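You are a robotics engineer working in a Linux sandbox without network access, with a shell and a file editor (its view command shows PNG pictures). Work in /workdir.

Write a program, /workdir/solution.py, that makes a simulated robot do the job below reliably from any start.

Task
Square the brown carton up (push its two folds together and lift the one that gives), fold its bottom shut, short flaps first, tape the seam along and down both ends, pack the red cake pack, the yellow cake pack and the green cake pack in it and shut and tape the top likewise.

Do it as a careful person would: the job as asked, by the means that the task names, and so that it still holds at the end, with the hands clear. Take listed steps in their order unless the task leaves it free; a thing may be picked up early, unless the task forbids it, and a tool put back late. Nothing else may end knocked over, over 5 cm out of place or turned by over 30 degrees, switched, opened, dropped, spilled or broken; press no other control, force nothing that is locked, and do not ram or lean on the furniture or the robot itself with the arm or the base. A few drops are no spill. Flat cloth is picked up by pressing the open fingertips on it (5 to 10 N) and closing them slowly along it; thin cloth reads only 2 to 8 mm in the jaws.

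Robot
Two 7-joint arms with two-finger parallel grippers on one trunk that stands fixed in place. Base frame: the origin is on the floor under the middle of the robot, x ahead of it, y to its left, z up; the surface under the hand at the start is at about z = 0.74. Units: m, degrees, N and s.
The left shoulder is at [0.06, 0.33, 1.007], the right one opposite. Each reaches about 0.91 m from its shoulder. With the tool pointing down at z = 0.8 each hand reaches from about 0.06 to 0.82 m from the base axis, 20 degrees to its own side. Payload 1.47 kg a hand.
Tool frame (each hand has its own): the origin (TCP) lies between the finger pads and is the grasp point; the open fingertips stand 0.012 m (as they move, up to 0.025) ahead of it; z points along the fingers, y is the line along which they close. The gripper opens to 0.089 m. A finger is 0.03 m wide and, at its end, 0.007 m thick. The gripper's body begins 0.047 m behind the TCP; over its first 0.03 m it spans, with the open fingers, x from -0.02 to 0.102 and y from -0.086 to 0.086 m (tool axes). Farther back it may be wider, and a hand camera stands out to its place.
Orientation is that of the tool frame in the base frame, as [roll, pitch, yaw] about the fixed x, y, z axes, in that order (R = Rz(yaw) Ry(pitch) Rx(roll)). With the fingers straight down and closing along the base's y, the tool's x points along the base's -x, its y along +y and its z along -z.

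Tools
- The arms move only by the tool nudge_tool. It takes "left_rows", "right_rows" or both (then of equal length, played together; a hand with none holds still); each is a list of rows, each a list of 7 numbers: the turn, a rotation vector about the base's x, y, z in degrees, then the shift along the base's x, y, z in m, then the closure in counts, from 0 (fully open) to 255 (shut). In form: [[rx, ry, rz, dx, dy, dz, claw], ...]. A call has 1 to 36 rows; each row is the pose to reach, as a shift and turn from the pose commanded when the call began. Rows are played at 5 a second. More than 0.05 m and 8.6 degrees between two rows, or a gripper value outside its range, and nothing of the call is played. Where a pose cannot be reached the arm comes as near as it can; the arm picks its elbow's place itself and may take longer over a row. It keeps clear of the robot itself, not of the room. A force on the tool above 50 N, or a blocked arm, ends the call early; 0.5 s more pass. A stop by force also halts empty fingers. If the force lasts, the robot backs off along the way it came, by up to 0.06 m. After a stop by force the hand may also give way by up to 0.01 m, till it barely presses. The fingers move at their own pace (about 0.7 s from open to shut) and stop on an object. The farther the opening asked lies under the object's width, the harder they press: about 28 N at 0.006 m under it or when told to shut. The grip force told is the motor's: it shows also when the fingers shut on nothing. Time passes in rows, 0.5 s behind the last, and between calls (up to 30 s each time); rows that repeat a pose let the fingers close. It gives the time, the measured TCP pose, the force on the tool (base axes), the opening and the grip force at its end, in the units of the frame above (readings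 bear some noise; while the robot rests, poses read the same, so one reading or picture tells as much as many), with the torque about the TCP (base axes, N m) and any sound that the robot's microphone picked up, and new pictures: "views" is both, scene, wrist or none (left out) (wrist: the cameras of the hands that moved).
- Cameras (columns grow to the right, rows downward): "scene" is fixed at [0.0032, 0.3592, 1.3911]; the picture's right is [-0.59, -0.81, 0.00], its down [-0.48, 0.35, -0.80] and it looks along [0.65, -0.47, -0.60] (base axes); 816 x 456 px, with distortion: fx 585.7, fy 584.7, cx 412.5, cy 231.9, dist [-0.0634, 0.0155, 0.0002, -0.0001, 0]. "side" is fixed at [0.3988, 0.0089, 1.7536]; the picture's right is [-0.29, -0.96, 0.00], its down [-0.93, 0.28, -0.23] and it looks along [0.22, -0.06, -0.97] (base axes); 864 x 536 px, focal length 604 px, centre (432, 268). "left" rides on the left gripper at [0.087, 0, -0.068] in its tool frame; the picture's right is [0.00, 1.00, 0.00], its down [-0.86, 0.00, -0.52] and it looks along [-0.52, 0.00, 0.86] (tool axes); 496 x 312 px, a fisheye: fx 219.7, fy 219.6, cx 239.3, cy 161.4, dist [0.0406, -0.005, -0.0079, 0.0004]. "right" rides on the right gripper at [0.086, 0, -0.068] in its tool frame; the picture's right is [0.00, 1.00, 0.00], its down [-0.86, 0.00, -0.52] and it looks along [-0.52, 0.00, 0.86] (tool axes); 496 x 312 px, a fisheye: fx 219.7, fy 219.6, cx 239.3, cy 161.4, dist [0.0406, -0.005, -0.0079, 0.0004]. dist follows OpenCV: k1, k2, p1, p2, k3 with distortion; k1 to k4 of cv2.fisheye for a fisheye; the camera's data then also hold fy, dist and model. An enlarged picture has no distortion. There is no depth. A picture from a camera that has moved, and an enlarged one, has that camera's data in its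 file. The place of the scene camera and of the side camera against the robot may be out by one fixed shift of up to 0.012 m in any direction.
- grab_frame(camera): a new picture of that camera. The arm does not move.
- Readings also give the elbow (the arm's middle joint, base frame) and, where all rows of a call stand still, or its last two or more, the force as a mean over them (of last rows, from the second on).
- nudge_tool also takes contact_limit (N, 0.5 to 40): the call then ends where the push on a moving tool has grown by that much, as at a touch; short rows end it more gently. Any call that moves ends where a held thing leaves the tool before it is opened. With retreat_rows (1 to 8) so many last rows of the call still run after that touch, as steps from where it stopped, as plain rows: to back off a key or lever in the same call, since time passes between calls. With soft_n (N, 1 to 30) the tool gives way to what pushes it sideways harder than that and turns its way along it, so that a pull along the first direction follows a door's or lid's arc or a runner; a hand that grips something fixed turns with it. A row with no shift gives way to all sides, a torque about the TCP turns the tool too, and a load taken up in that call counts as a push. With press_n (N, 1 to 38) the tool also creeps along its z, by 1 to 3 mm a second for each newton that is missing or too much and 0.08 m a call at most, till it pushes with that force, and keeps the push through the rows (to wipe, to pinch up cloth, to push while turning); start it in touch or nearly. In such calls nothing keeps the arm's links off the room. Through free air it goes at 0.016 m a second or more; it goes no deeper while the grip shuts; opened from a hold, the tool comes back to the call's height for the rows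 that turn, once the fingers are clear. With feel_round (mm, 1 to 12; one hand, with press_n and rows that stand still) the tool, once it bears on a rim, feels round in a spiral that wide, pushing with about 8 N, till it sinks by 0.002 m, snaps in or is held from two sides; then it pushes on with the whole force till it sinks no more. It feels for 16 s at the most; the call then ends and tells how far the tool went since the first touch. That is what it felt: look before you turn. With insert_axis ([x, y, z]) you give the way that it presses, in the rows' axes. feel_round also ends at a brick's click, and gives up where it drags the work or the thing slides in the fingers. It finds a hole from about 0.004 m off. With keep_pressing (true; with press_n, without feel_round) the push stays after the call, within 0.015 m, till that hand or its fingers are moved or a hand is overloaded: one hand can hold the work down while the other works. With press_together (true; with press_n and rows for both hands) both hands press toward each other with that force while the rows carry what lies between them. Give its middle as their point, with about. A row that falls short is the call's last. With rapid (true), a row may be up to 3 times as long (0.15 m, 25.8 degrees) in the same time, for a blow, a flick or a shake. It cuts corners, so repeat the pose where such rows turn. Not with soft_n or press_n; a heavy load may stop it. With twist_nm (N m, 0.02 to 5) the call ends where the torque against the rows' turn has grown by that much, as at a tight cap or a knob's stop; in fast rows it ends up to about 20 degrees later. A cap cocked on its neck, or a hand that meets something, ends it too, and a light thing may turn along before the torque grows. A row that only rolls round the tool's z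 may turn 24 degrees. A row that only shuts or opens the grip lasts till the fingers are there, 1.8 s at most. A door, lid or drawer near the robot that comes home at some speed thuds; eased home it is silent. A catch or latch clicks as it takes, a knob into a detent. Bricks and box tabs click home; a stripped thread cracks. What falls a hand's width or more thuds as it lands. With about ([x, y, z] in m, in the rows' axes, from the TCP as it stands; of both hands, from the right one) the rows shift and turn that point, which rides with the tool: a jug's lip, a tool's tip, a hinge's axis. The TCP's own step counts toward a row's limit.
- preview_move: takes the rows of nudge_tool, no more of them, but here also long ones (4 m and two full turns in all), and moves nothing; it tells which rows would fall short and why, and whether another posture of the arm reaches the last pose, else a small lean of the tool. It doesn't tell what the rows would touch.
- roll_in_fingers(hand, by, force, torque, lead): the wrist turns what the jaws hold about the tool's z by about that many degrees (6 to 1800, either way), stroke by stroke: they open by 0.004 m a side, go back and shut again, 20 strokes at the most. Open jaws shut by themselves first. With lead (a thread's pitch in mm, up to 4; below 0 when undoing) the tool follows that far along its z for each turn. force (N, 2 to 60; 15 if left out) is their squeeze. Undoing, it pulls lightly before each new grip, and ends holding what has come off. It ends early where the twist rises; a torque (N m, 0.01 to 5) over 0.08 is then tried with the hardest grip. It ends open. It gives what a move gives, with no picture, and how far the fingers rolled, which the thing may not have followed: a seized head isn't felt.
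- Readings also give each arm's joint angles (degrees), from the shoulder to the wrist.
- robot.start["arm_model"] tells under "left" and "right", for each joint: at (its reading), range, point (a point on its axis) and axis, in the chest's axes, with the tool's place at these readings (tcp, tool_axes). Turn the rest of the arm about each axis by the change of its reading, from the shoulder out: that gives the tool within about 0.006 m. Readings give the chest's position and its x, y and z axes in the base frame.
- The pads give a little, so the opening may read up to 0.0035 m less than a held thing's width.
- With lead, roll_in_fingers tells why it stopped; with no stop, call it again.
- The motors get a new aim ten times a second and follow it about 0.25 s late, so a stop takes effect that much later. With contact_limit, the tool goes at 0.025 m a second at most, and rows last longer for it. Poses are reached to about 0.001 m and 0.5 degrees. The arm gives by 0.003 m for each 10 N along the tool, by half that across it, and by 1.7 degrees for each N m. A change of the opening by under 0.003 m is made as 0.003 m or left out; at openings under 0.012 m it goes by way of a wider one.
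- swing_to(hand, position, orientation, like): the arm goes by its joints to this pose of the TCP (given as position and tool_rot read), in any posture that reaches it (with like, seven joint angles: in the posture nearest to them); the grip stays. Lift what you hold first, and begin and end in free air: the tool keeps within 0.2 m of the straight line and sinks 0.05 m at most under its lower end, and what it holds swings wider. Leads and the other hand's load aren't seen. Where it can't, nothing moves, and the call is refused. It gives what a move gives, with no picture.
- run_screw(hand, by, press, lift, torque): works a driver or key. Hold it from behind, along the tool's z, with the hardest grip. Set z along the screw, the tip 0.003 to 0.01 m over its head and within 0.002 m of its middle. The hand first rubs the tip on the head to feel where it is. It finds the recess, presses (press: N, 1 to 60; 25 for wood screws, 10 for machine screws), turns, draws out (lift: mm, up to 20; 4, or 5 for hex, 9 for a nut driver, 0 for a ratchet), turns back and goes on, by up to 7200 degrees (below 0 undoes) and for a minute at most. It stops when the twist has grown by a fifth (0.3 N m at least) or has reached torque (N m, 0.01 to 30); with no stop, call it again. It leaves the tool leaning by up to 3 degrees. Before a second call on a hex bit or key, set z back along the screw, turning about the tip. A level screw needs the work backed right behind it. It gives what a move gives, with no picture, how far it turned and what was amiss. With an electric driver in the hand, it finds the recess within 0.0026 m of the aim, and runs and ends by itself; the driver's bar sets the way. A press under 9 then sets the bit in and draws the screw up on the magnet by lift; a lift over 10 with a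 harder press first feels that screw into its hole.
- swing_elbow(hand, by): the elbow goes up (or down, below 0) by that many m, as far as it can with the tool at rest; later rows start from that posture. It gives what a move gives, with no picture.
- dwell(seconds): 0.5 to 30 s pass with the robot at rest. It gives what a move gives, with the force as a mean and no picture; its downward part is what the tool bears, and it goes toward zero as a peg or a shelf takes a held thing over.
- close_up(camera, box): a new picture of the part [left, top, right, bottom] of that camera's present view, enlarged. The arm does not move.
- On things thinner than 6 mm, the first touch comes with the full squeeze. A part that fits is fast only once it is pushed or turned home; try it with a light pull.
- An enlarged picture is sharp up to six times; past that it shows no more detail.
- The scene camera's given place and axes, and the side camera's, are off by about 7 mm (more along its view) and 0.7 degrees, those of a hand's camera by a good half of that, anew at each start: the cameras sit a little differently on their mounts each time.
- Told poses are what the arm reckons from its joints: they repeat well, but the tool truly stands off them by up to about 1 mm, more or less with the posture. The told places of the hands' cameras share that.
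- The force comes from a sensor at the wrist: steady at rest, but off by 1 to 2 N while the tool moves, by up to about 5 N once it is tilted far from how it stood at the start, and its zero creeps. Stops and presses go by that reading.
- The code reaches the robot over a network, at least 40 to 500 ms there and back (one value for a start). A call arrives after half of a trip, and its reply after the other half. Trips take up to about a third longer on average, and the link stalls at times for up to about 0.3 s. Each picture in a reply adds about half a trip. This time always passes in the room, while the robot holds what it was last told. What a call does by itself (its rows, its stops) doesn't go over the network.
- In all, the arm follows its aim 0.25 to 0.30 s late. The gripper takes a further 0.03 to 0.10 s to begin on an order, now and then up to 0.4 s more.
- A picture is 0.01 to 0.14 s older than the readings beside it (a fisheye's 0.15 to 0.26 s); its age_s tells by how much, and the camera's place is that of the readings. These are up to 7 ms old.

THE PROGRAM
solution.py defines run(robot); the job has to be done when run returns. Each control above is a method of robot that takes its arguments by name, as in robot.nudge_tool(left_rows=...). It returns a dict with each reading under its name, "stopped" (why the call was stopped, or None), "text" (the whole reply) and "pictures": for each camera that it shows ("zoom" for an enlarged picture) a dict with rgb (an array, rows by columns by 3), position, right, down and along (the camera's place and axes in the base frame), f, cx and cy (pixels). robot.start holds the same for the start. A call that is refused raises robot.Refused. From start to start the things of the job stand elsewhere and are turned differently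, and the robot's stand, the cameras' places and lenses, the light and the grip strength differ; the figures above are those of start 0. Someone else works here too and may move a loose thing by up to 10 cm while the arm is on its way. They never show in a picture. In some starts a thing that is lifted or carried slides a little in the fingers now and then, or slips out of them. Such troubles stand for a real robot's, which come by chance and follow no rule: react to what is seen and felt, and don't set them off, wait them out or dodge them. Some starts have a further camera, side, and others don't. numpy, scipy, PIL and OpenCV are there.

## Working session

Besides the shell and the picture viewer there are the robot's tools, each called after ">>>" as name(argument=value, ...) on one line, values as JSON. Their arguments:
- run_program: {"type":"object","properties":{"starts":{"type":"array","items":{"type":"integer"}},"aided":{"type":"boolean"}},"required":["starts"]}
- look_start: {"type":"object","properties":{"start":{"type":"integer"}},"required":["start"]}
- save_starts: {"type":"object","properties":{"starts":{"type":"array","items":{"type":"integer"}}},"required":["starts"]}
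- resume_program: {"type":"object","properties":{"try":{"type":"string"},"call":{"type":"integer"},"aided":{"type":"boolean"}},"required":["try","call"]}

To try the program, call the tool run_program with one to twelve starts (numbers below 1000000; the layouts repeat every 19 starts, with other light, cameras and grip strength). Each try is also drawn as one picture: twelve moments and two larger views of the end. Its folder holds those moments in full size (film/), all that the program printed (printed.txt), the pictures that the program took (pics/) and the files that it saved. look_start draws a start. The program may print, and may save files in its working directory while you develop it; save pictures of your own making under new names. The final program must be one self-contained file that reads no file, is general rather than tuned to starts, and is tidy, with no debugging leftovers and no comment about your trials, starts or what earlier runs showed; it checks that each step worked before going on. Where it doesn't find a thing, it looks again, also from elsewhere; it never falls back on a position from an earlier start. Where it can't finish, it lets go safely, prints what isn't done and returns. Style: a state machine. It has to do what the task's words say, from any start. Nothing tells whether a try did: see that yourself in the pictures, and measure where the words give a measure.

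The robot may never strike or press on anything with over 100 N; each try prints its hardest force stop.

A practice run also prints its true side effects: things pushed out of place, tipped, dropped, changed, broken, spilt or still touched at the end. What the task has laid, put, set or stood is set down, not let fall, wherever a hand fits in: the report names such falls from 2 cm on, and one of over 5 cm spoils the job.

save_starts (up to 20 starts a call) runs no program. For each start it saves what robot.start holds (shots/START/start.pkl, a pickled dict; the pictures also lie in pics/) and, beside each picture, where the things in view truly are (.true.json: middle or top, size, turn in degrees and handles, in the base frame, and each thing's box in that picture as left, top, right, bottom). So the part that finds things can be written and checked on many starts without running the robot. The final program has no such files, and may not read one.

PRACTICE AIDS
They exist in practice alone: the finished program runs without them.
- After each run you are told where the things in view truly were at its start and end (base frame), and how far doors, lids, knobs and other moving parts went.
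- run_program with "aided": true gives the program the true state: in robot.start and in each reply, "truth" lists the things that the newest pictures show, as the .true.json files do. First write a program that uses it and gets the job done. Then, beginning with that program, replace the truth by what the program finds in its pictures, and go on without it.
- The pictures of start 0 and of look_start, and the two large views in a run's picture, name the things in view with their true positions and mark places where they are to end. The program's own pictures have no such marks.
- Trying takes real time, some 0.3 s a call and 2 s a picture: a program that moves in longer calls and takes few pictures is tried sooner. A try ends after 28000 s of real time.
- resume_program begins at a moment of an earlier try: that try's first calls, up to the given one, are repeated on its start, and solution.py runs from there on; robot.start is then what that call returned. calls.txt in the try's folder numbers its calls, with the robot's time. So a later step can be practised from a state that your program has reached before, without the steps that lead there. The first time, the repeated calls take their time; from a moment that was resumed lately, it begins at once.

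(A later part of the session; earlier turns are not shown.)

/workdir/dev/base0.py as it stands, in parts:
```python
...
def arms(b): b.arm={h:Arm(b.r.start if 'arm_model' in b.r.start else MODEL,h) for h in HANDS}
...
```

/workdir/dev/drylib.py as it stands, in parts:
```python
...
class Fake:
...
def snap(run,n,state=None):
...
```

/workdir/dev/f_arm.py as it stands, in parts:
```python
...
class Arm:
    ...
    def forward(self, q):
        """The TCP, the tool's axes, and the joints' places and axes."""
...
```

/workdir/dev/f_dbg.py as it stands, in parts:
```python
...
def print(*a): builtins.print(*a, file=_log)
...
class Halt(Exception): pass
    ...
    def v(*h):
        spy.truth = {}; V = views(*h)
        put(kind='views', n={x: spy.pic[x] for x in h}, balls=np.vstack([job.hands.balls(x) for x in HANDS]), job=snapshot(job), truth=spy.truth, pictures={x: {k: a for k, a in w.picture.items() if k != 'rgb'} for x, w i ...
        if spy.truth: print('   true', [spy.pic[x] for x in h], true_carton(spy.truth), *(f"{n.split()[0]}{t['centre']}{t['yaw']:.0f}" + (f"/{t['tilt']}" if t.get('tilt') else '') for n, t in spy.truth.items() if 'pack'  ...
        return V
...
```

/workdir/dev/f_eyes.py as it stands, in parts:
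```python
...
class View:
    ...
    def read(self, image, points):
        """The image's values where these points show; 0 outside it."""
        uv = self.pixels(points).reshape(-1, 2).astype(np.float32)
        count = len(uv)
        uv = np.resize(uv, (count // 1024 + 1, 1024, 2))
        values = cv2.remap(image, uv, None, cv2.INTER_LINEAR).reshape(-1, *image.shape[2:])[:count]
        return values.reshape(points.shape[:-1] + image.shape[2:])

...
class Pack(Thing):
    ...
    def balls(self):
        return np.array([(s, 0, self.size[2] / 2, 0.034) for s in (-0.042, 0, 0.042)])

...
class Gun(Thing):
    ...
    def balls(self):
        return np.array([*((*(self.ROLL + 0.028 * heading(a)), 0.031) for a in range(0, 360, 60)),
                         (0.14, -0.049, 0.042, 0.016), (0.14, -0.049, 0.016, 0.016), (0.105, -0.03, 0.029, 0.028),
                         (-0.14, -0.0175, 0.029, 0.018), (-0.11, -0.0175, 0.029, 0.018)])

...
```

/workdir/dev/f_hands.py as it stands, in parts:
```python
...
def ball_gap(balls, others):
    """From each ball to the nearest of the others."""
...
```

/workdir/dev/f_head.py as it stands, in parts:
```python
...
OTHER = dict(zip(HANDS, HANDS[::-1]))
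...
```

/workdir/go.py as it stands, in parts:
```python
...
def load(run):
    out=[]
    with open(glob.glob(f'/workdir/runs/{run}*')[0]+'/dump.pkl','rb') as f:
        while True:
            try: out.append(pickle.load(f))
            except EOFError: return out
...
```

>>> run_program(starts=[0,1,2])

```text
start 0: the program ran to its end; ended at 427 s after 332 calls; force stops 0; side effects: none; picture: runs/054_start0/film.png
truly, at the start (base frame, m): brown carton middle [0.583, -0.168, 0.742], turned -117.0 degrees; red cake pack middle [0.583, 0.136, 0.759], turned -107.0 degrees; brown carton inside top [0.547, -0.15, 0.823], turned -117.0 degrees; yellow cake pack middle [0.624, 0.28, 0.759], turned -2.0 degrees; green cake pack middle [0.728, 0.133, 0.759], turned 178.0 degrees; brown carton back bottom flap middle [0.433, -0.271, 0.751], turned to 0.0 degrees (shut 90.0, open 0.0); brown carton right bottom flap middle [0.425, -0.295, 0.745], turned to -0.0 degrees (shut 90.0, open 0.0); brown carton front bottom flap middle [0.506, -0.128, 0.742], turned to 0.0 degrees (shut 90.0, open 0.0); brown carton back wall middle [0.51, -0.31, 0.751], turned to 178.0 degrees (shut 90.0, open 0.0); brown carton left bottom flap middle [0.521, -0.108, 0.748], turned to 0.0 degrees (shut 90.0, open 0.0); brown carton left wall middle [0.594, -0.145, 0.748], turned to 2.0 degrees (shut 90.0, open 0.0); brown carton back top flap middle [0.587, -0.349, 0.751], turned to 0.0 degrees (shut 90.0, open 0.0); brown carton front top flap middle [0.66, -0.207, 0.742], turned to 0.0 degrees (shut 90.0, open 0.0); brown carton left top flap middle [0.668, -0.183, 0.748], turned to 0.0 degrees (shut 90.0, open 0.0)
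truly, at the end (base frame, m): brown carton middle [0.583, -0.168, 0.742], turned -117.0 degrees; red cake pack middle [0.583, 0.136, 0.759], turned -107.0 degrees; brown carton inside top [0.547, -0.15, 0.823], turned -117.0 degrees; yellow cake pack middle [0.624, 0.28, 0.759], turned -2.0 degrees; green cake pack middle [0.728, 0.133, 0.759], turned 178.0 degrees; brown carton back bottom flap middle [0.433, -0.271, 0.751], turned to 0.0 degrees (shut 90.0, open 0.0); brown carton right bottom flap middle [0.425, -0.295, 0.745], turned to -0.0 degrees (shut 90.0, open 0.0); brown carton front bottom flap middle [0.506, -0.128, 0.742], turned to 0.0 degrees (shut 90.0, open 0.0); brown carton back wall middle [0.51, -0.31, 0.751], turned to 178.0 degrees (shut 90.0, open 0.0); brown carton left bottom flap middle [0.521, -0.108, 0.748], turned to 0.0 degrees (shut 90.0, open 0.0); brown carton left wall middle [0.594, -0.145, 0.748], turned to 2.0 degrees (shut 90.0, open 0.0); brown carton back top flap middle [0.587, -0.349, 0.751], turned to 0.0 degrees (shut 90.0, open 0.0); brown carton front top flap middle [0.66, -0.207, 0.742], turned to 0.0 degrees (shut 90.0, open 0.0); brown carton left top flap middle [0.668, -0.183, 0.748], turned to 0.0 degrees (shut 90.0, open 0.0)
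truly, parts that move: brown carton back bottom flap turns from 90 (shut) to 0 (open) degrees: 0 at the start, 0 to 0 on the way, 0 at the end; brown carton right bottom flap turns from 90 (shut) to 0 (open) degrees: -0 at the start, -0 to -0 on the way, -0 at the end; brown carton front bottom flap turns from 90 (shut) to 0 (open) degrees: 0 at the start, 0 to 0 on the way, 0 at the end; brown carton back wall turns from 90 (shut) to 0 (open) degrees: 178 at the start, 178 to 178 on the way, 178 at the end; brown carton left bottom flap turns from 90 (shut) to 0 (open) degrees: 0 at the start, 0 to 0 on the way, 0 at the end; brown carton left wall turns from 90 (shut) to 0 (open) degrees: 2 at the start, 2 to 2 on the way, 2 at the end; brown carton back top flap turns from 90 (shut) to 0 (open) degrees: 0 at the start, 0 to 0 on the way, 0 at the end; brown carton front top flap turns from 90 (shut) to 0 (open) degrees: 0 at the start, 0 to 0 on the way, 0 at the end

start 1: the program ran to its end; ended at 988 s after 537 calls; force stops 1, the hardest at 56 N; side effects: none; picture: runs/054_start1/film.png
truly, at the start (base frame, m): brown carton middle [0.53, -0.092, 0.742], turned -103.0 degrees; red cake pack middle [0.536, 0.259, 0.759], turned -130.0 degrees; brown carton inside top [0.492, -0.083, 0.823], turned -103.0 degrees; yellow cake pack middle [0.485, 0.116, 0.759], turned -160.0 degrees; green cake pack middle [0.713, 0.077, 0.759], turned -153.0 degrees; brown carton back bottom flap middle [0.41, -0.228, 0.751], turned to 0.0 degrees (shut 90.0, open 0.0); brown carton front bottom flap middle [0.446, -0.072, 0.742], turned to 0.0 degrees (shut 90.0, open 0.0); brown carton left bottom flap middle [0.456, -0.049, 0.748], turned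 to 0.0 degrees (shut 90.0, open 0.0); brown carton back wall middle [0.494, -0.248, 0.751], turned to 178.0 degrees (shut 90.0, open 0.0); brown carton right bottom flap middle [0.408, -0.253, 0.745], turned to -0.0 degrees (shut 90.0, open 0.0); brown carton left wall middle [0.536, -0.068, 0.748], turned to 2.0 degrees (shut 90.0, open 0.0); brown carton right wall middle [0.488, -0.272, 0.745], turned to 2.0 degrees (shut 90.0, open 0.0); brown carton back top flap middle [0.578, -0.267, 0.751], turned to 0.0 degrees (shut 90.0, open 0.0); brown carton left top flap middle [0.616, -0.087, 0.748], turned to 0.0 degrees (shut 90.0, open 0.0); brown carton front top flap middle [0.614, -0.112, 0.742], turned to 0.0 degrees (shut 90.0, open 0.0); brown carton right top flap middle [0.568, -0.291, 0.745], turned to -0.0 degrees (shut 90.0, open 0.0)
truly, at the end (base frame, m): brown carton middle [0.53, -0.092, 0.742], turned -103.0 degrees; red cake pack middle [0.536, 0.259, 0.759], turned -130.0 degrees; brown carton inside top [0.492, -0.083, 0.823], turned -103.0 degrees; yellow cake pack middle [0.485, 0.116, 0.759], turned -160.0 degrees; green cake pack middle [0.713, 0.077, 0.759], turned -153.0 degrees; brown carton left bottom flap middle [0.456, -0.049, 0.748], turned to 0.0 degrees (shut 90.0, open 0.0); brown carton front bottom flap middle [0.446, -0.072, 0.742], turned to 0.0 degrees (shut 90.0, open 0.0); brown carton left wall middle [0.536, -0.068, 0.748], turned to 2.0 degrees (shut 90.0, open 0.0); brown carton back bottom flap middle [0.41, -0.228, 0.751], turned to 0.0 degrees (shut 90.0, open 0.0); brown carton back wall middle [0.494, -0.248, 0.751], turned to 178.0 degrees (shut 90.0, open 0.0); brown carton right bottom flap middle [0.408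, -0.253, 0.745], turned to -0.0 degrees (shut 90.0, open 0.0); brown carton left top flap middle [0.616, -0.087, 0.748], turned to 0.0 degrees (shut 90.0, open 0.0); brown carton front top flap middle [0.614, -0.112, 0.742], turned to 0.0 degrees (shut 90.0, open 0.0); brown carton right wall middle [0.488, -0.272, 0.745], turned to 2.0 degrees (shut 90.0, open 0.0); brown carton back top flap middle [0.578, -0.267, 0.751], turned to 0.0 degrees (shut 90.0, open 0.0); brown carton right top flap middle [0.568, -0.291, 0.745], turned to -0.0 degrees (shut 90.0, open 0.0)
truly, parts that move: brown carton back bottom flap turns from 90 (shut) to 0 (open) degrees: 0 at the start, 0 to 0 on the way, 0 at the end; brown carton front bottom flap turns from 90 (shut) to 0 (open) degrees: 0 at the start, 0 to 0 on the way, 0 at the end; brown carton left bottom flap turns from 90 (shut) to 0 (open) degrees: 0 at the start, 0 to 0 on the way, 0 at the end; brown carton back wall turns from 90 (shut) to 0 (open) degrees: 178 at the start, 178 to 178 on the way, 178 at the end; brown carton right bottom flap turns from 90 (shut) to 0 (open) degrees: -0 at the start, -0 to -0 on the way, -0 at the end; brown carton left wall turns from 90 (shut) to 0 (open) degrees: 2 at the start, 2 to 2 on the way, 2 at the end; brown carton right wall turns from 90 (shut) to 0 (open) degrees: 2 at the start, 2 to 2 on the way, 2 at the end; brown carton back top flap turns from 90 (shut) to 0 (open) degrees: 0 at the start, 0 to 0 on the way, 0 at the end

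start 2: the program ran to its end; ended at 1190 s after 650 calls; force stops 0; side effects: none; picture: runs/054_start2/film.png
truly, at the start (base frame, m): brown carton middle [0.546, -0.002, 0.742], turned -95.0 degrees; red cake pack middle [0.411, 0.177, 0.759], turned -67.0 degrees; brown carton inside top [0.507, 0.001, 0.823], turned -95.0 degrees; yellow cake pack middle [0.543, 0.265, 0.759], turned -52.0 degrees; green cake pack middle [0.768, 0.278, 0.759], turned -2.0 degrees; brown carton back bottom flap middle [0.447, -0.154, 0.751], turned to 0.0 degrees (shut 90.0, open 0.0); brown carton back wall middle [0.533, -0.162, 0.751], turned to 178.0 degrees (shut 90.0, open 0.0); brown carton front bottom flap middle [0.46, 0.005, 0.742], turned to 0.0 degrees (shut 90.0, open 0.0); brown carton left bottom flap middle [0.466, 0.03, 0.748], turned to 0.0 degrees (shut 90.0, open 0.0); brown carton left wall middle [0.548, 0.023, 0.748], turned to 2.0 degrees (shut 90.0, open 0.0); brown carton back top flap middle [0.619, -0.169, 0.751], turned to 0.0 degrees (shut 90.0, open 0.0); brown carton right top flap middle [0.613, -0.194, 0.745], turned to -0.0 degrees (shut 90.0, open 0.0); brown carton front top flap middle [0.632, -0.01, 0.742], turned to 0.0 degrees (shut 90.0, open 0.0); brown carton left top flap middle [0.63, 0.016, 0.748], turned to 0.0 degrees (shut 90.0, open 0.0); leaflet middle [0.829, -0.02, 0.873], turned -109.0 degrees
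truly, at the end (base frame, m): brown carton middle [0.546, -0.002, 0.742], turned -95.0 degrees; red cake pack middle [0.411, 0.177, 0.759], turned -67.0 degrees; brown carton inside top [0.507, 0.001, 0.823], turned -95.0 degrees; yellow cake pack middle [0.543, 0.265, 0.759], turned -52.0 degrees; green cake pack middle [0.768, 0.278, 0.759], turned -2.0 degrees; brown carton left wall middle [0.548, 0.023, 0.748], turned to 2.0 degrees (shut 90.0, open 0.0); brown carton left top flap middle [0.63, 0.016, 0.748], turned to 0.0 degrees (shut 90.0, open 0.0); brown carton left bottom flap middle [0.466, 0.03, 0.748], turned to 0.0 degrees (shut 90.0, open 0.0); brown carton front top flap middle [0.632, -0.01, 0.742], turned to 0.0 degrees (shut 90.0, open 0.0); brown carton front bottom flap middle [0.46, 0.005, 0.742], turned to 0.0 degrees (shut 90.0, open 0.0); leaflet middle [0.829, -0.02, 0.873], turned -109.0 degrees
truly, parts that move: brown carton back bottom flap turns from 90 (shut) to 0 (open) degrees: 0 at the start, 0 to 0 on the way, 0 at the end; brown carton back wall turns from 90 (shut) to 0 (open) degrees: 178 at the start, 178 to 178 on the way, 178 at the end; brown carton front bottom flap turns from 90 (shut) to 0 (open) degrees: 0 at the start, 0 to 0 on the way, 0 at the end; brown carton left bottom flap turns from 90 (shut) to 0 (open) degrees: 0 at the start, 0 to 0 on the way, 0 at the end; brown carton left wall turns from 90 (shut) to 0 (open) degrees: 2 at the start, 2 to 2 on the way, 2 at the end; brown carton back top flap turns from 90 (shut) to 0 (open) degrees: 0 at the start, 0 to 0 on the way, 0 at the end; brown carton right top flap turns from 90 (shut) to 0 (open) degrees: -0 at the start, -0 to -0 on the way, -0 at the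 end; brown carton front top flap turns from 90 (shut) to 0 (open) degrees: 0 at the start, 0 to 0 on the way, 0 at the end
```

```bash
cd /workdir; export OMP_NUM_THREADS=1; cat runs/054*/log.txt | grep -v "PROBE\|nudge\|swing [lr]" | sed 's/[0-9.]\+/N/g' | sort | uniq -c | sort -rn | head -12 | cut -c1-220; cat > dev/d6.py <<'E'
exec(open('/workdir/dev/drylib.py').read())
import glob,ast
part = np.array(['finger'] * 6 + ['knuckle'] * 4 + ['body'] * 7 + ['flange'] * 3 + ['body', 'cam', 'cam'] + ['wrist', 'fore', 'fore', 'fore', 'wrist', 'upper', 'elbow'])
rows=[]
for s in range(3):
    r=Fake(s)
    for l in open(f'/workdir/runs/054_start{s}/log.txt'):
        if l.startswith('PROBE'):
            h=l.split()[1];ql,qr=[ast.literal_eval(x) for x in re.findall(r'\[[-\d., ]+\]',l.split('|')[0])];why=l.split('|')[1]
            m=re.findall(r'row \d+: ([^;]*); short by ([\d.]+)',why)
            q=dict(left=ql,right=qr);A=r.arms[h].balls(q[h],225)[0];B=r.arms[OTHER[h]].balls(q[OTHER[h]],225)[0]
            D=np.linalg.norm(A[:,None,:3]-B[:,:3],axis=-1)-A[:,None,3]-B[:,3];a,b=np.unravel_index(D.argmin(),D.shape)
            rows.append((m[0][0] if m else why[:60].strip(),*sorted([part[a],part[b]]),D[a,b].round(3),s,h,ql,qr))
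pickle.dump(rows,open('/workdir/v/probes.pkl','wb'))
g=collections.defaultdict(list)
for x in rows: g[x[:3]].append(x[3])
for k in sorted(g): print(k[0][:40],k[1],k[2],*sorted(g[k]))
E
python3 dev/d6.py
```

```text
    109       refused swing_to left: it found no way there; nothing moved
     36 trouble the left arm cannot swing there
     12       refused swing_to right: it found no way there; nothing moved
      7 trouble the left arm has no clear way to the next place
      4 trouble the right arm cannot swing there
      3 {'left': N, 'right': N}
      3 trouble the right arm has no clear way to the next place
      3 == end call N t=N cpu=N Carton[-N  N][-N   N   N   N   N   N] qN/N red[ -N   N -N] qN/N yellow[ -N   N -N] qN/N green[ -N   N -N] qN/N Gun[-N  N][-N   N   N   N] qN/N Leaflet[ -N   N -N] qN/N [N N N N N N] [N N N
      1 trouble stopped in row N (right hand): the force on the tool passed its limit at N N (the readings are from after the stop) (hand on the other arm); the commanded pose is now the measured one
None [] body body 0.015
None [] body cam 0.019
None [] body fore 0.009
None [] body knuckle -0.005
None [] body wrist 0.043
None [] cam cam -0.031
None [] cam elbow 0.016 0.019
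None [] cam finger -0.016 -0.006
None [] cam fore -0.014
None [] cam knuckle -0.017
None [] cam wrist 0.005 0.028 0.033
None [] elbow fore 0.021
None [] elbow wrist 0.031
None [] finger finger -0.006
None [] finger fore -0.041
None [] finger upper -0.021
None [] flange fore -0.007
None [] flange upper -0.019 0.033
None [] fore fore 0.046
None [] fore wrist -0.048 0.017
None [] knuckle upper -0.026
joint 1 at its end (1 is at the shoulder cam elbow 0.025
joint 1 at its end (1 is at the shoulder fore wrist 0.035
joint 7 at its end (1 is at the shoulder flange fore -0.018
the arm is stretched body fore 0.004
the arm is stretched flange fore -0.018 0.026
the arm would meet the other arm body elbow 0.009 0.01 0.016
the arm would meet the other arm body fore -0.006 0.017
the arm would meet the other arm body upper -0.032 -0.021 0.026
the arm would meet the other arm cam elbow -0.003 0.008
the arm would meet the other arm cam fore -0.018 -0.012 -0.0 0.014
the arm would meet the other arm cam upper -0.038 -0.036
the arm would meet the other arm elbow finger 0.015 0.015 0.059
the arm would meet the other arm elbow flange 0.001 0.005 0.008 0.016
the arm would meet the other arm elbow knuckle 0.003 0.011 0.011 0.03
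the arm would meet the other arm elbow wrist -0.009 0.006 0.031
the arm would meet the other arm finger flange 0.005
the arm would meet the other arm finger fore -0.027
the arm would meet the other arm finger upper 0.003 0.02 0.03
the arm would meet the other arm finger wrist -0.01
the arm would meet the other arm flange fore 0.005
the arm would meet the other arm flange upper -0.026 0.01
the arm would meet the other arm fore knuckle -0.042 -0.036 -0.023 -0.019 -0.0
the arm would meet the other arm fore wrist -0.034 -0.028 0.058
the arm would meet the other arm knuckle upper 0.014 0.031 0.032
the arm would meet the other arm upper wrist -0.04 -0.001
```

```bash
cd /workdir; export OMP_NUM_THREADS=1; cat > dev/d7.py <<'E'
exec(open('/workdir/dev/drylib.py').read())
from scipy.optimize import least_squares
rows=pickle.load(open('/workdir/v/probes.pkl','rb'));F=[Fake(s) for s in range(3)]
r,j,state=snap('052_start15',637);F.append(r)
rows.append(('the arm would meet','upper','wrist',.051,3,'right',[-27.2, 68.7, 70.2, 106.7, -0.6, 30.7, -89.0],[-70.6, -43.2, 135.3, 93.0, 144.8, -57.7, 52.9]))
def pts(arm,q):
    (p,),(R,),(J,),_=arm.forward(np.array(q));S,E,W=J[1],J[3],J[5];f=np.linspace(0,1,9)[:,None]
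    return np.vstack([S+f*(E-S),E+f*(W-E),p-R[:,2]*(.247*(1-f))])
D=np.array([np.linalg.norm(pts(F[x[4]].arms['left'],x[6])[:,None]-pts(F[x[4]].arms['right'],x[7]),axis=-1) for x in rows])
hit=np.array(['would meet' in x[0] for x in rows])
def rad(v): return np.concatenate([np.interp(np.arange(9),[0,4,8],v[3*k:3*k+3]) for k in range(3)])
def gaps(v):
    r=rad(v);return (D-r[:,None]-r).min((1,2))
def res(v):
    g=gaps(v);return np.concatenate([np.where(hit,g,np.minimum(g,0)),.05*(v-.05)])
best=min((least_squares(res,np.random.uniform(.03,.08,9),loss='soft_l1',f_scale=.004) for _ in range(20)),key=lambda s:s.cost)
np.set_printoptions(precision=3);print(best.x);g=gaps(best.x);print(np.sort(g[hit]));print(np.sort(g[~hit]))
r=rad(best.x)
for x,d,gg in zip(rows,D,g):
    if 'would meet' in x[0] and (x[3]>.028 or gg>.02): print(x[1:6],gg.round(3),np.unravel_index((d-r[:,None]-r).argmin(),d.shape),np.round(x[6]),np.round(x[7]))
E
python3 dev/d7.py
```

```text
[0.123 0.052 0.098 0.047 0.053 0.041 0.031 0.045 0.036]
[-0.033 -0.024 -0.018 -0.018 -0.018 -0.014 -0.013 -0.011 -0.011 -0.009 -0.008 -0.007 -0.007 -0.007 -0.005 -0.005 -0.005 -0.003 -0.002 -0.001 -0.001 -0.001 -0.001 -0.001
  0.001  0.002  0.002  0.002  0.004  0.004  0.004  0.005  0.006  0.011  0.012  0.013  0.019  0.019  0.023  0.023  0.024  0.024  0.025  0.028  0.029  0.03   0.032  0.036
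  0.037  0.045  0.046  0.049  0.062]
[-0.046 -0.032 -0.018 -0.013 -0.012 -0.009 -0.009 -0.004 -0.     0.001  0.001  0.017  0.019  0.021  0.023  0.025  0.026  0.027  0.029  0.034  0.035  0.037  0.043  0.043
  0.043  0.047  0.052  0.054  0.054  0.055  0.068  0.073  0.077]
(np.str_('cam'), np.str_('fore'), np.float64(-0.018), 0, 'right') 0.023 (np.int64(17), np.int64(22)) [ 64.  34. -49.  75.  61.  44. -46.] [-40.  50. 109.  91. -29.  90. -60.]
(np.str_('fore'), np.str_('wrist'), np.float64(0.058), 1, 'right') 0.062 (np.int64(8), np.int64(8)) [-127.  -64.   75.   65.   22.  170.    7.] [-113.  -70.   84.   57.  -76.  -43.   -4.]
(np.str_('cam'), np.str_('fore'), np.float64(-0.0), 1, 'left') 0.037 (np.int64(23), np.int64(15)) [-11.  18.  82. 101.   0.  46. -62.] [ 27.  -7. -16. 120. 136.  -9. 161.]
(np.str_('knuckle'), np.str_('upper'), np.float64(0.032), 1, 'right') 0.046 (np.int64(1), np.int64(26)) [ -19.   39.   23.  103. -112.  -60.  131.] [  11.   13.   62.  117.  -17.   24. -111.]
(np.str_('knuckle'), np.str_('upper'), np.float64(0.014), 1, 'right') 0.036 (np.int64(6), np.int64(25)) [  -1.   67.   99.   60. -144.  132. -108.] [-58. -10. 135. 121. 122.   2. -50.]
(np.str_('cam'), np.str_('fore'), np.float64(0.014), 2, 'right') 0.025 (np.int64(13), np.int64(26)) [152. -65. -94.  73. 107. -82. -48.] [-16.  55.  85. 107. -42.  15.  58.]
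(np.str_('elbow'), np.str_('wrist'), np.float64(0.031), 2, 'left') 0.029 (np.int64(17), np.int64(8)) [100.  24. -60.  97.  -7. 108. -60.] [-130.  -56.  100.   92.  -60.  -87. -159.]
(np.str_('elbow'), np.str_('knuckle'), np.float64(0.03), 2, 'right') 0.024 (np.int64(8), np.int64(24)) [  28.   83. -140.   67.  139.  142. -149.] [ 133.  -20.  -63.  124.  -94.   63. -104.]
(np.str_('flange'), np.str_('upper'), np.float64(0.01), 2, 'right') 0.024 (np.int64(6), np.int64(18)) [ 22.  47.  33.  71. -35.  38. 160.] [ 19.  25.  68. 115. -52. 107. 122.]
(np.str_('cam'), np.str_('fore'), np.float64(-0.012), 2, 'left') 0.049 (np.int64(24), np.int64(12)) [-53.  53. 121. 129. -39.  52. -35.] [  55.   38.  -47.   78.   83.   72. -107.]
(np.str_('finger'), np.str_('upper'), np.float64(0.03), 2, 'left') 0.03 (np.int64(26), np.int64(2)) [121.  16. -59.  99.  58.  45. -84.] [ -45.   70.   84.  107. -114.   13.  -56.]
(np.str_('cam'), np.str_('upper'), np.float64(-0.038), 2, 'right') 0.028 (np.int64(6), np.int64(23)) [-137.  -31.  156.   78.   36.   20.   44.] [ 125.   -3.  -44.  129. -103.   44.   64.]
(np.str_('cam'), np.str_('elbow'), np.float64(0.008), 2, 'right') 0.045 (np.int64(8), np.int64(23)) [-90. -62.  80. 134. 114.  97. -72.] [133. -49. -68. 141. 155.  -3. 102.]
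(np.str_('elbow'), np.str_('finger'), np.float64(0.059), 2, 'right') 0.023 (np.int64(8), np.int64(26)) [-162.  -89.  -18.   72. -146.  148. -112.] [  32.   -5.    3.  132. -106.  -28.  -29.]
(np.str_('knuckle'), np.str_('upper'), np.float64(0.031), 2, 'right') 0.019 (np.int64(1), np.int64(26)) [ -84.   -8.   74.  112. -120.  -13.   80.] [153.   1. -74. 114. 139.   4.  80.]
('upper', 'wrist', 0.051, 3, 'right') 0.032 (np.int64(0), np.int64(17)) [-27.  69.  70. 107.  -1.  31. -89.] [-71. -43. 135.  93. 145. -58.  53.]
```

```bash
cd /workdir; export OMP_NUM_THREADS=1; for s in 0 1 2; do echo $s; grep -B1 "cannot swing" runs/054_start$s/log.txt | grep "swing [lr]" | cut -c1-190 | head -6; done; grep -h -A3 refused runs/05[02]*/log.txt | grep -v refused | grep "swing [lr]" | cut -c1-190 | head -24
```

```text
0
      [109] swing left [-57. -28.  32. 130.  14.  74.  12.] -> [-67.  28. 141. 153.   4. 164. -28.] 3.0s gaps 0.117 0.006 GOT [-55.  -4.  71. 140.  10. 111.  -4.]
      [111] swing left [-55.  -4.  71. 140.  10. 111.  -4.] -> [-56. -22.  68. 135.  12. 125. -18.] 0.0s gaps 0.116 0.331 GOT [-55.  -4.  71. 140.  10. 111.  -4.]
      [119] swing left [-55.  -3.  71. 140.  10. 111.  -4.] -> [-55. -22.  68. 135.  12. 125. -18.] 0.0s gaps 0.116 0.268 GOT [-55.  -3.  71. 140.  10. 111.  -4.]
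      [126] swing left [-55.  -4.  71. 140.  10. 111.  -4.] -> [-55. -22.  68. 135.  12. 125. -18.] 0.0s gaps 0.116 0.246 GOT [-55.  -4.  71. 140.  10. 111.  -4.]
      [126] swing left [-55.  -4.  71. 140.  10. 111.  -4.] -> [-55. -22.  68. 135.  12. 125. -18.] 0.0s gaps 0.116 0.246 GOT [-55.  -4.  71. 140.  10. 111.  -4.]
      [134] swing left [-55.  -4.  71. 140.  10. 111.  -4.] -> [-55. -22.  68. 135.  12. 125. -18.] 0.0s gaps 0.116 0.441 GOT [-55.  -4.  71. 140.  10. 111.  -4.]
1
      [316] swing right [ -58.  -22.   13.  108.    5.   94. -136.] -> [ 47.  -5.   1. 162. -29. 143.  15.] 4.5s gaps 0.173 0.094 GOT [ 20. -10.   5. 148. -20. 130. -23.]
      [409] swing right [  91.   50. -109.  111.  108.   86.   48.] -> [ 65.  20. -21.  80. -50. 173. -19.] 7.1s gaps 0.185 0.127 GOT [ 69.  23. -31.  83. -41. 167. -17.]
2
      [199] swing left [-86. -41.  51. 128.  31.  82. -94.] -> [-100.  -23.   68.  141.  -11.  132.  -47.] 2.5s gaps 0.193 0.171 GOT [-92. -27.  59. 136.   4. 113. -62.]
      [432] swing right [-90. -70.  35. 123.  27. 131.  73.] -> [-163.  -46.  -94.  114.  -92.  132. -107.] 5.4s gaps 0.235 0.072 GOT [-133.  -56.  -42.  118.  -44.  132.  -34.]
      [599] swing right [ 35.  32. -16.  75.   9.  82.   4.] -> [43. 48. -0. 82. 16. 72. 12.] 1.6s gaps -0.016 -0.060 GOT [40. 40. -9. 79. 13. 77.  8.]
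      [599] swing right [ 35.  32. -16.  75.   9.  82.   4.] -> [51. 65. 16. 90. 23. 62. 20.] 1.6s gaps -0.171 -0.093 GOT [40. 40. -9. 79. 13. 77.  8.]
      [599] swing right [ 35.  32. -16.  75.   9.  82.   4.] -> [51. 65. 16. 90. 23. 62. 20.] 1.6s gaps -0.171 -0.093 GOT [40. 40. -9. 79. 13. 77.  8.]
      [310] swing right [ 104.   25.  -43.   82.  -43.   79. -144.] -> [  92.  -53. -112.  128.   39.  -19.  -93.] 10.7s gaps 0.043 0.056 GOT [  93.  -51. -114.  128.   34.  -17.  -86.]
      [694] swing right [ 48.  21. -10.  78.   6.  72.  15.] -> [60. 11. -2. 80.  3. 63. 31.] 1.8s gaps 0.141 0.007 GOT [54. 16. -6. 79.  5. 67. 23.]
      [694] swing right [ 34.  32. -16.  76.   9.  82.   1.] -> [60. 11. -2. 80.  3. 63. 31.] 3.2s gaps 0.047 0.007 GOT [54. 16. -6. 79.  5. 67. 23.]
      [694] swing right [ 34.  32. -16.  76.   9.  82.   1.] -> [60. 11. -2. 80.  3. 63. 31.] 3.2s gaps 0.047 0.007 GOT [54. 16. -6. 79.  5. 67. 23.]
      [723] swing right [ 21.  35.  18.  84. -12.  66.  -6.] -> [ 24.  40.  31.  92. -20.  51. -20.] 0.0s gaps -0.005 -0.087 GOT [ 21.  35.  18.  84. -12.  66.  -6.]
      [723] swing right [17. 31.  8. 76. -3. 81.  8.] -> [ 24.  40.  31.  92. -20.  51. -20.] 1.4s gaps -0.004 -0.087 GOT [ 21.  35.  18.  84. -12.  66.  -6.]
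      [723] swing right [17. 31.  8. 76. -3. 81.  8.] -> [ 24.  40.  31.  92. -20.  51. -20.] 1.4s gaps -0.004 -0.087 GOT [ 21.  35.  18.  84. -12.  66.  -6.]
      [622] swing right [-24.  18.  70. 101. -20.  76.  17.] -> [-15.   3.  74. 107. -17.  66.  11.] 1.3s gaps 0.096 -0.018 GOT [-19.  10.  72. 104. -19.  71.  14.]
      [622] swing right [-28.  30.  60.  95. -21.  86.  21.] -> [-15.   3.  74. 107. -17.  66.  11.] 3.7s gaps 0.043 -0.018 GOT [-19.  10.  72. 104. -19.  71.  14.]
      [622] swing right [-28.  30.  60.  95. -21.  86.  21.] -> [-15.   3.  74. 107. -17.  66.  11.] 3.7s gaps 0.043 -0.018 GOT [-19.  10.  72. 104. -19.  71.  14.]
      [355] swing right [  83.  -25. -105.  121.  -71.   19.  -90.] -> [ 104.  -42. -132.  131.  -12.  -19.  -36.] 3.5s gaps 0.040 0.575 GOT [ 105.  -42. -134.  131.  -16.  -18.  -32.]
      [671] swing right [ 4. 18. 39. 96. -9. 76.  9.] -> [16. 11. 37. 99. -3. 74. -0.] 0.0s gaps 0.089 -0.022 GOT [ 4. 18. 39. 96. -9. 76.  9.]
      [671] swing right [-10.  24.  42.  93. -14.  77.  18.] -> [16. 11. 37. 99. -3. 74. -0.] 1.5s gaps 0.056 -0.022 GOT [ 4. 18. 39. 96. -9. 76.  9.]
      [671] swing right [-10.  24.  42.  93. -14.  77.  18.] -> [16. 11. 37. 99. -3. 74. -0.] 1.5s gaps 0.056 -0.022 GOT [ 4. 18. 39. 96. -9. 76.  9.]
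      [344] swing left [ -60.   28.  119.  168. -106.   93.   60.] -> [ -61.   33.  125.  173. -123.   90.   58.] 0.0s gaps 0.067 0.343 GOT [ -60.   28.  119.  168. -106.   93.   60.]
      [344] swing left [-61.  19. 114. 162. -87.  94.  63.] -> [ -61.   33.  125.  173. -123.   90.   58.] 1.3s gaps 0.056 0.343 GOT [ -60.   28.  119.  168. -106.   93.   60.]
      [344] swing left [-69. -30.  90. 126.  23.  98.  78.] -> [ -61.   33.  125.  173. -123.   90.   58.] 5.9s gaps 0.056 0.343 GOT [ -60.   28.  119.  168. -106.   93.   60.]
      [366] swing left [ -58.   29.  117.  164. -104.   89.   65.] -> [ -61.   34.  125.  173. -123.   90.   58.] 1.1s gaps 0.068 0.340 GOT [ -59.   33.  120.  169. -114.   90.   60.]
      [366] swing left [-55.  23. 109. 155. -85.  88.  72.] -> [ -61.   34.  125.  173. -123.   90.   58.] 2.4s gaps 0.058 0.340 GOT [ -59.   33.  120.  169. -114.   90.   60.]
      [366] swing left [-41. -12.  64. 100.  30.  78. 113.] -> [ -61.   34.  125.  173. -123.   90.   58.] 7.1s gaps 0.057 0.337 GOT [ -59.   33.  120.  169. -114.   90.   60.]
      [300] swing right [ 41.   0. -43. 124. -97.  13. -55.] -> [  26.   -5.  -69.  139. -117.  -24.  -16.] 2.7s gaps 0.039 0.505 GOT [  22.   -4.  -64.  138. -117.  -24.  -16.]
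```

```bash
cd /workdir; export OMP_NUM_THREADS=1; cat > dev/d8.py <<'E'
exec(open('/workdir/dev/drylib.py').read())
import glob
np.set_printoptions(precision=3)
rows=pickle.load(open('/workdir/v/probes.pkl','rb'));F=[Fake(s) for s in range(3)]
r,j,state=snap('052_start15',637);F.append(r)
rows.append(('the arm would meet','upper','wrist',.051,3,'right',[-27.2, 68.7, 70.2, 106.7, -0.6, 30.7, -89.0],[-70.6, -43.2, 135.3, 93.0, 144.8, -57.7, 52.9]))
def B(arm,q,rs,re_):
    b=arm.balls(np.array(q),225)[0];b[-1,3]=re_;return np.vstack([b,[*arm.shoulder,rs]])
hit=np.array(['would meet' in x[0] for x in rows])
for rs,re_ in ((.0,.075),(.13,.075),(.13,.09),(.14,.095)):
    g=np.array([ball_gap(B(F[x[4]].arms['left'],x[6],rs,re_),B(F[x[4]].arms['right'],x[7],rs,re_)).min() for x in rows])
    print(rs,re_,np.sort(g[hit])[-14:],np.median(g[hit]).round(3))
print(F[0].arms['left'].low,F[0].arms['left'].high)
for h,q in (('left',[-55,-4,71,140,10,111,-4]),('left',[-56,-22,68,135,12,125,-18]),('right',[20,-10,5,148,-20,130,-23]),('right',[69,23,-31,83,-41,167,-17]),('left',[-92,-27,59,136,4,113,-62]),('right',[-133,-56,-42,118,-44,132,-34]),('left',[-60,28,119,168,-106,93,60]),('left',[-61,33,125,173,-123,90,58]),('right',[22,-4,-64,138,-117,-24,-16])):
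    arm=F[0].arms[h];b=arm.balls(np.array(q),225)[0]
    print(h,q,'shoulder',ball_gap(b[:-4],[np.array([*arm.shoulder,0])]).min().round(3),'wrist',(np.linalg.norm(b[-3,:3]-arm.shoulder)).round(3),'upper',ball_gap(b[:-7],b[-2:-1]).min().round(3),'minx',b[:,0].min().round(2),'tcp',b[0,:3])
E
python3 dev/d8.py
```

```text
0.0 0.075 [0.015 0.016 0.016 0.017 0.02  0.026 0.03  0.03  0.031 0.031 0.032 0.051 0.058 0.059] 0.005
0.13 0.075 [0.014 0.014 0.015 0.015 0.016 0.016 0.017 0.019 0.02  0.03  0.03  0.031 0.058 0.059] 0.004
0.13 0.09 [0.005 0.005 0.01  0.014 0.014 0.014 0.015 0.016 0.017 0.019 0.02  0.03  0.044 0.058] -0.006
0.14 0.095 [0.004 0.005 0.005 0.009 0.01  0.01  0.011 0.014 0.014 0.017 0.02  0.03  0.039 0.058] -0.01
[-175. -116. -175.   -3. -175.  -95. -175.] [175. 118. 175. 181. 175. 178. 175.]
left [-55, -4, 71, 140, 10, 111, -4] shoulder 0.126 wrist 0.342 upper 0.139 minx 0.08 tcp [0.156 0.267 0.938]
left [-56, -22, 68, 135, 12, 125, -18] shoulder 0.106 wrist 0.365 upper 0.095 minx 0.05 tcp [0.156 0.268 0.999]
right [20, -10, 5, 148, -20, 130, -23] shoulder 0.078 wrist 0.303 upper 0.064 minx 0.06 tcp [ 0.126 -0.386  1.036]
right [69, 23, -31, 83, -41, 167, -17] shoulder 0.319 wrist 0.562 upper 0.119 minx 0.1 tcp [ 0.267 -0.198  1.233]
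left [-92, -27, 59, 136, 4, 113, -62] shoulder 0.128 wrist 0.36 upper 0.126 minx 0.08 tcp [0.172 0.417 0.972]
right [-133, -56, -42, 118, -44, 132, -34] shoulder 0.264 wrist 0.44 upper 0.146 minx -0.2 tcp [-0.079 -0.108  1.097]
left [-60, 28, 119, 168, -106, 93, 60] shoulder 0.119 wrist 0.201 upper 0.193 minx 0.11 tcp [0.405 0.188 0.911]
left [-61, 33, 125, 173, -123, 90, 58] shoulder 0.096 wrist 0.175 upper 0.183 minx 0.11 tcp [0.377 0.099 0.937]
right [22, -4, -64, 138, -117, -24, -16] shoulder 0.219 wrist 0.351 upper 0.161 minx 0.07 tcp [ 0.479 -0.5    0.906]
```

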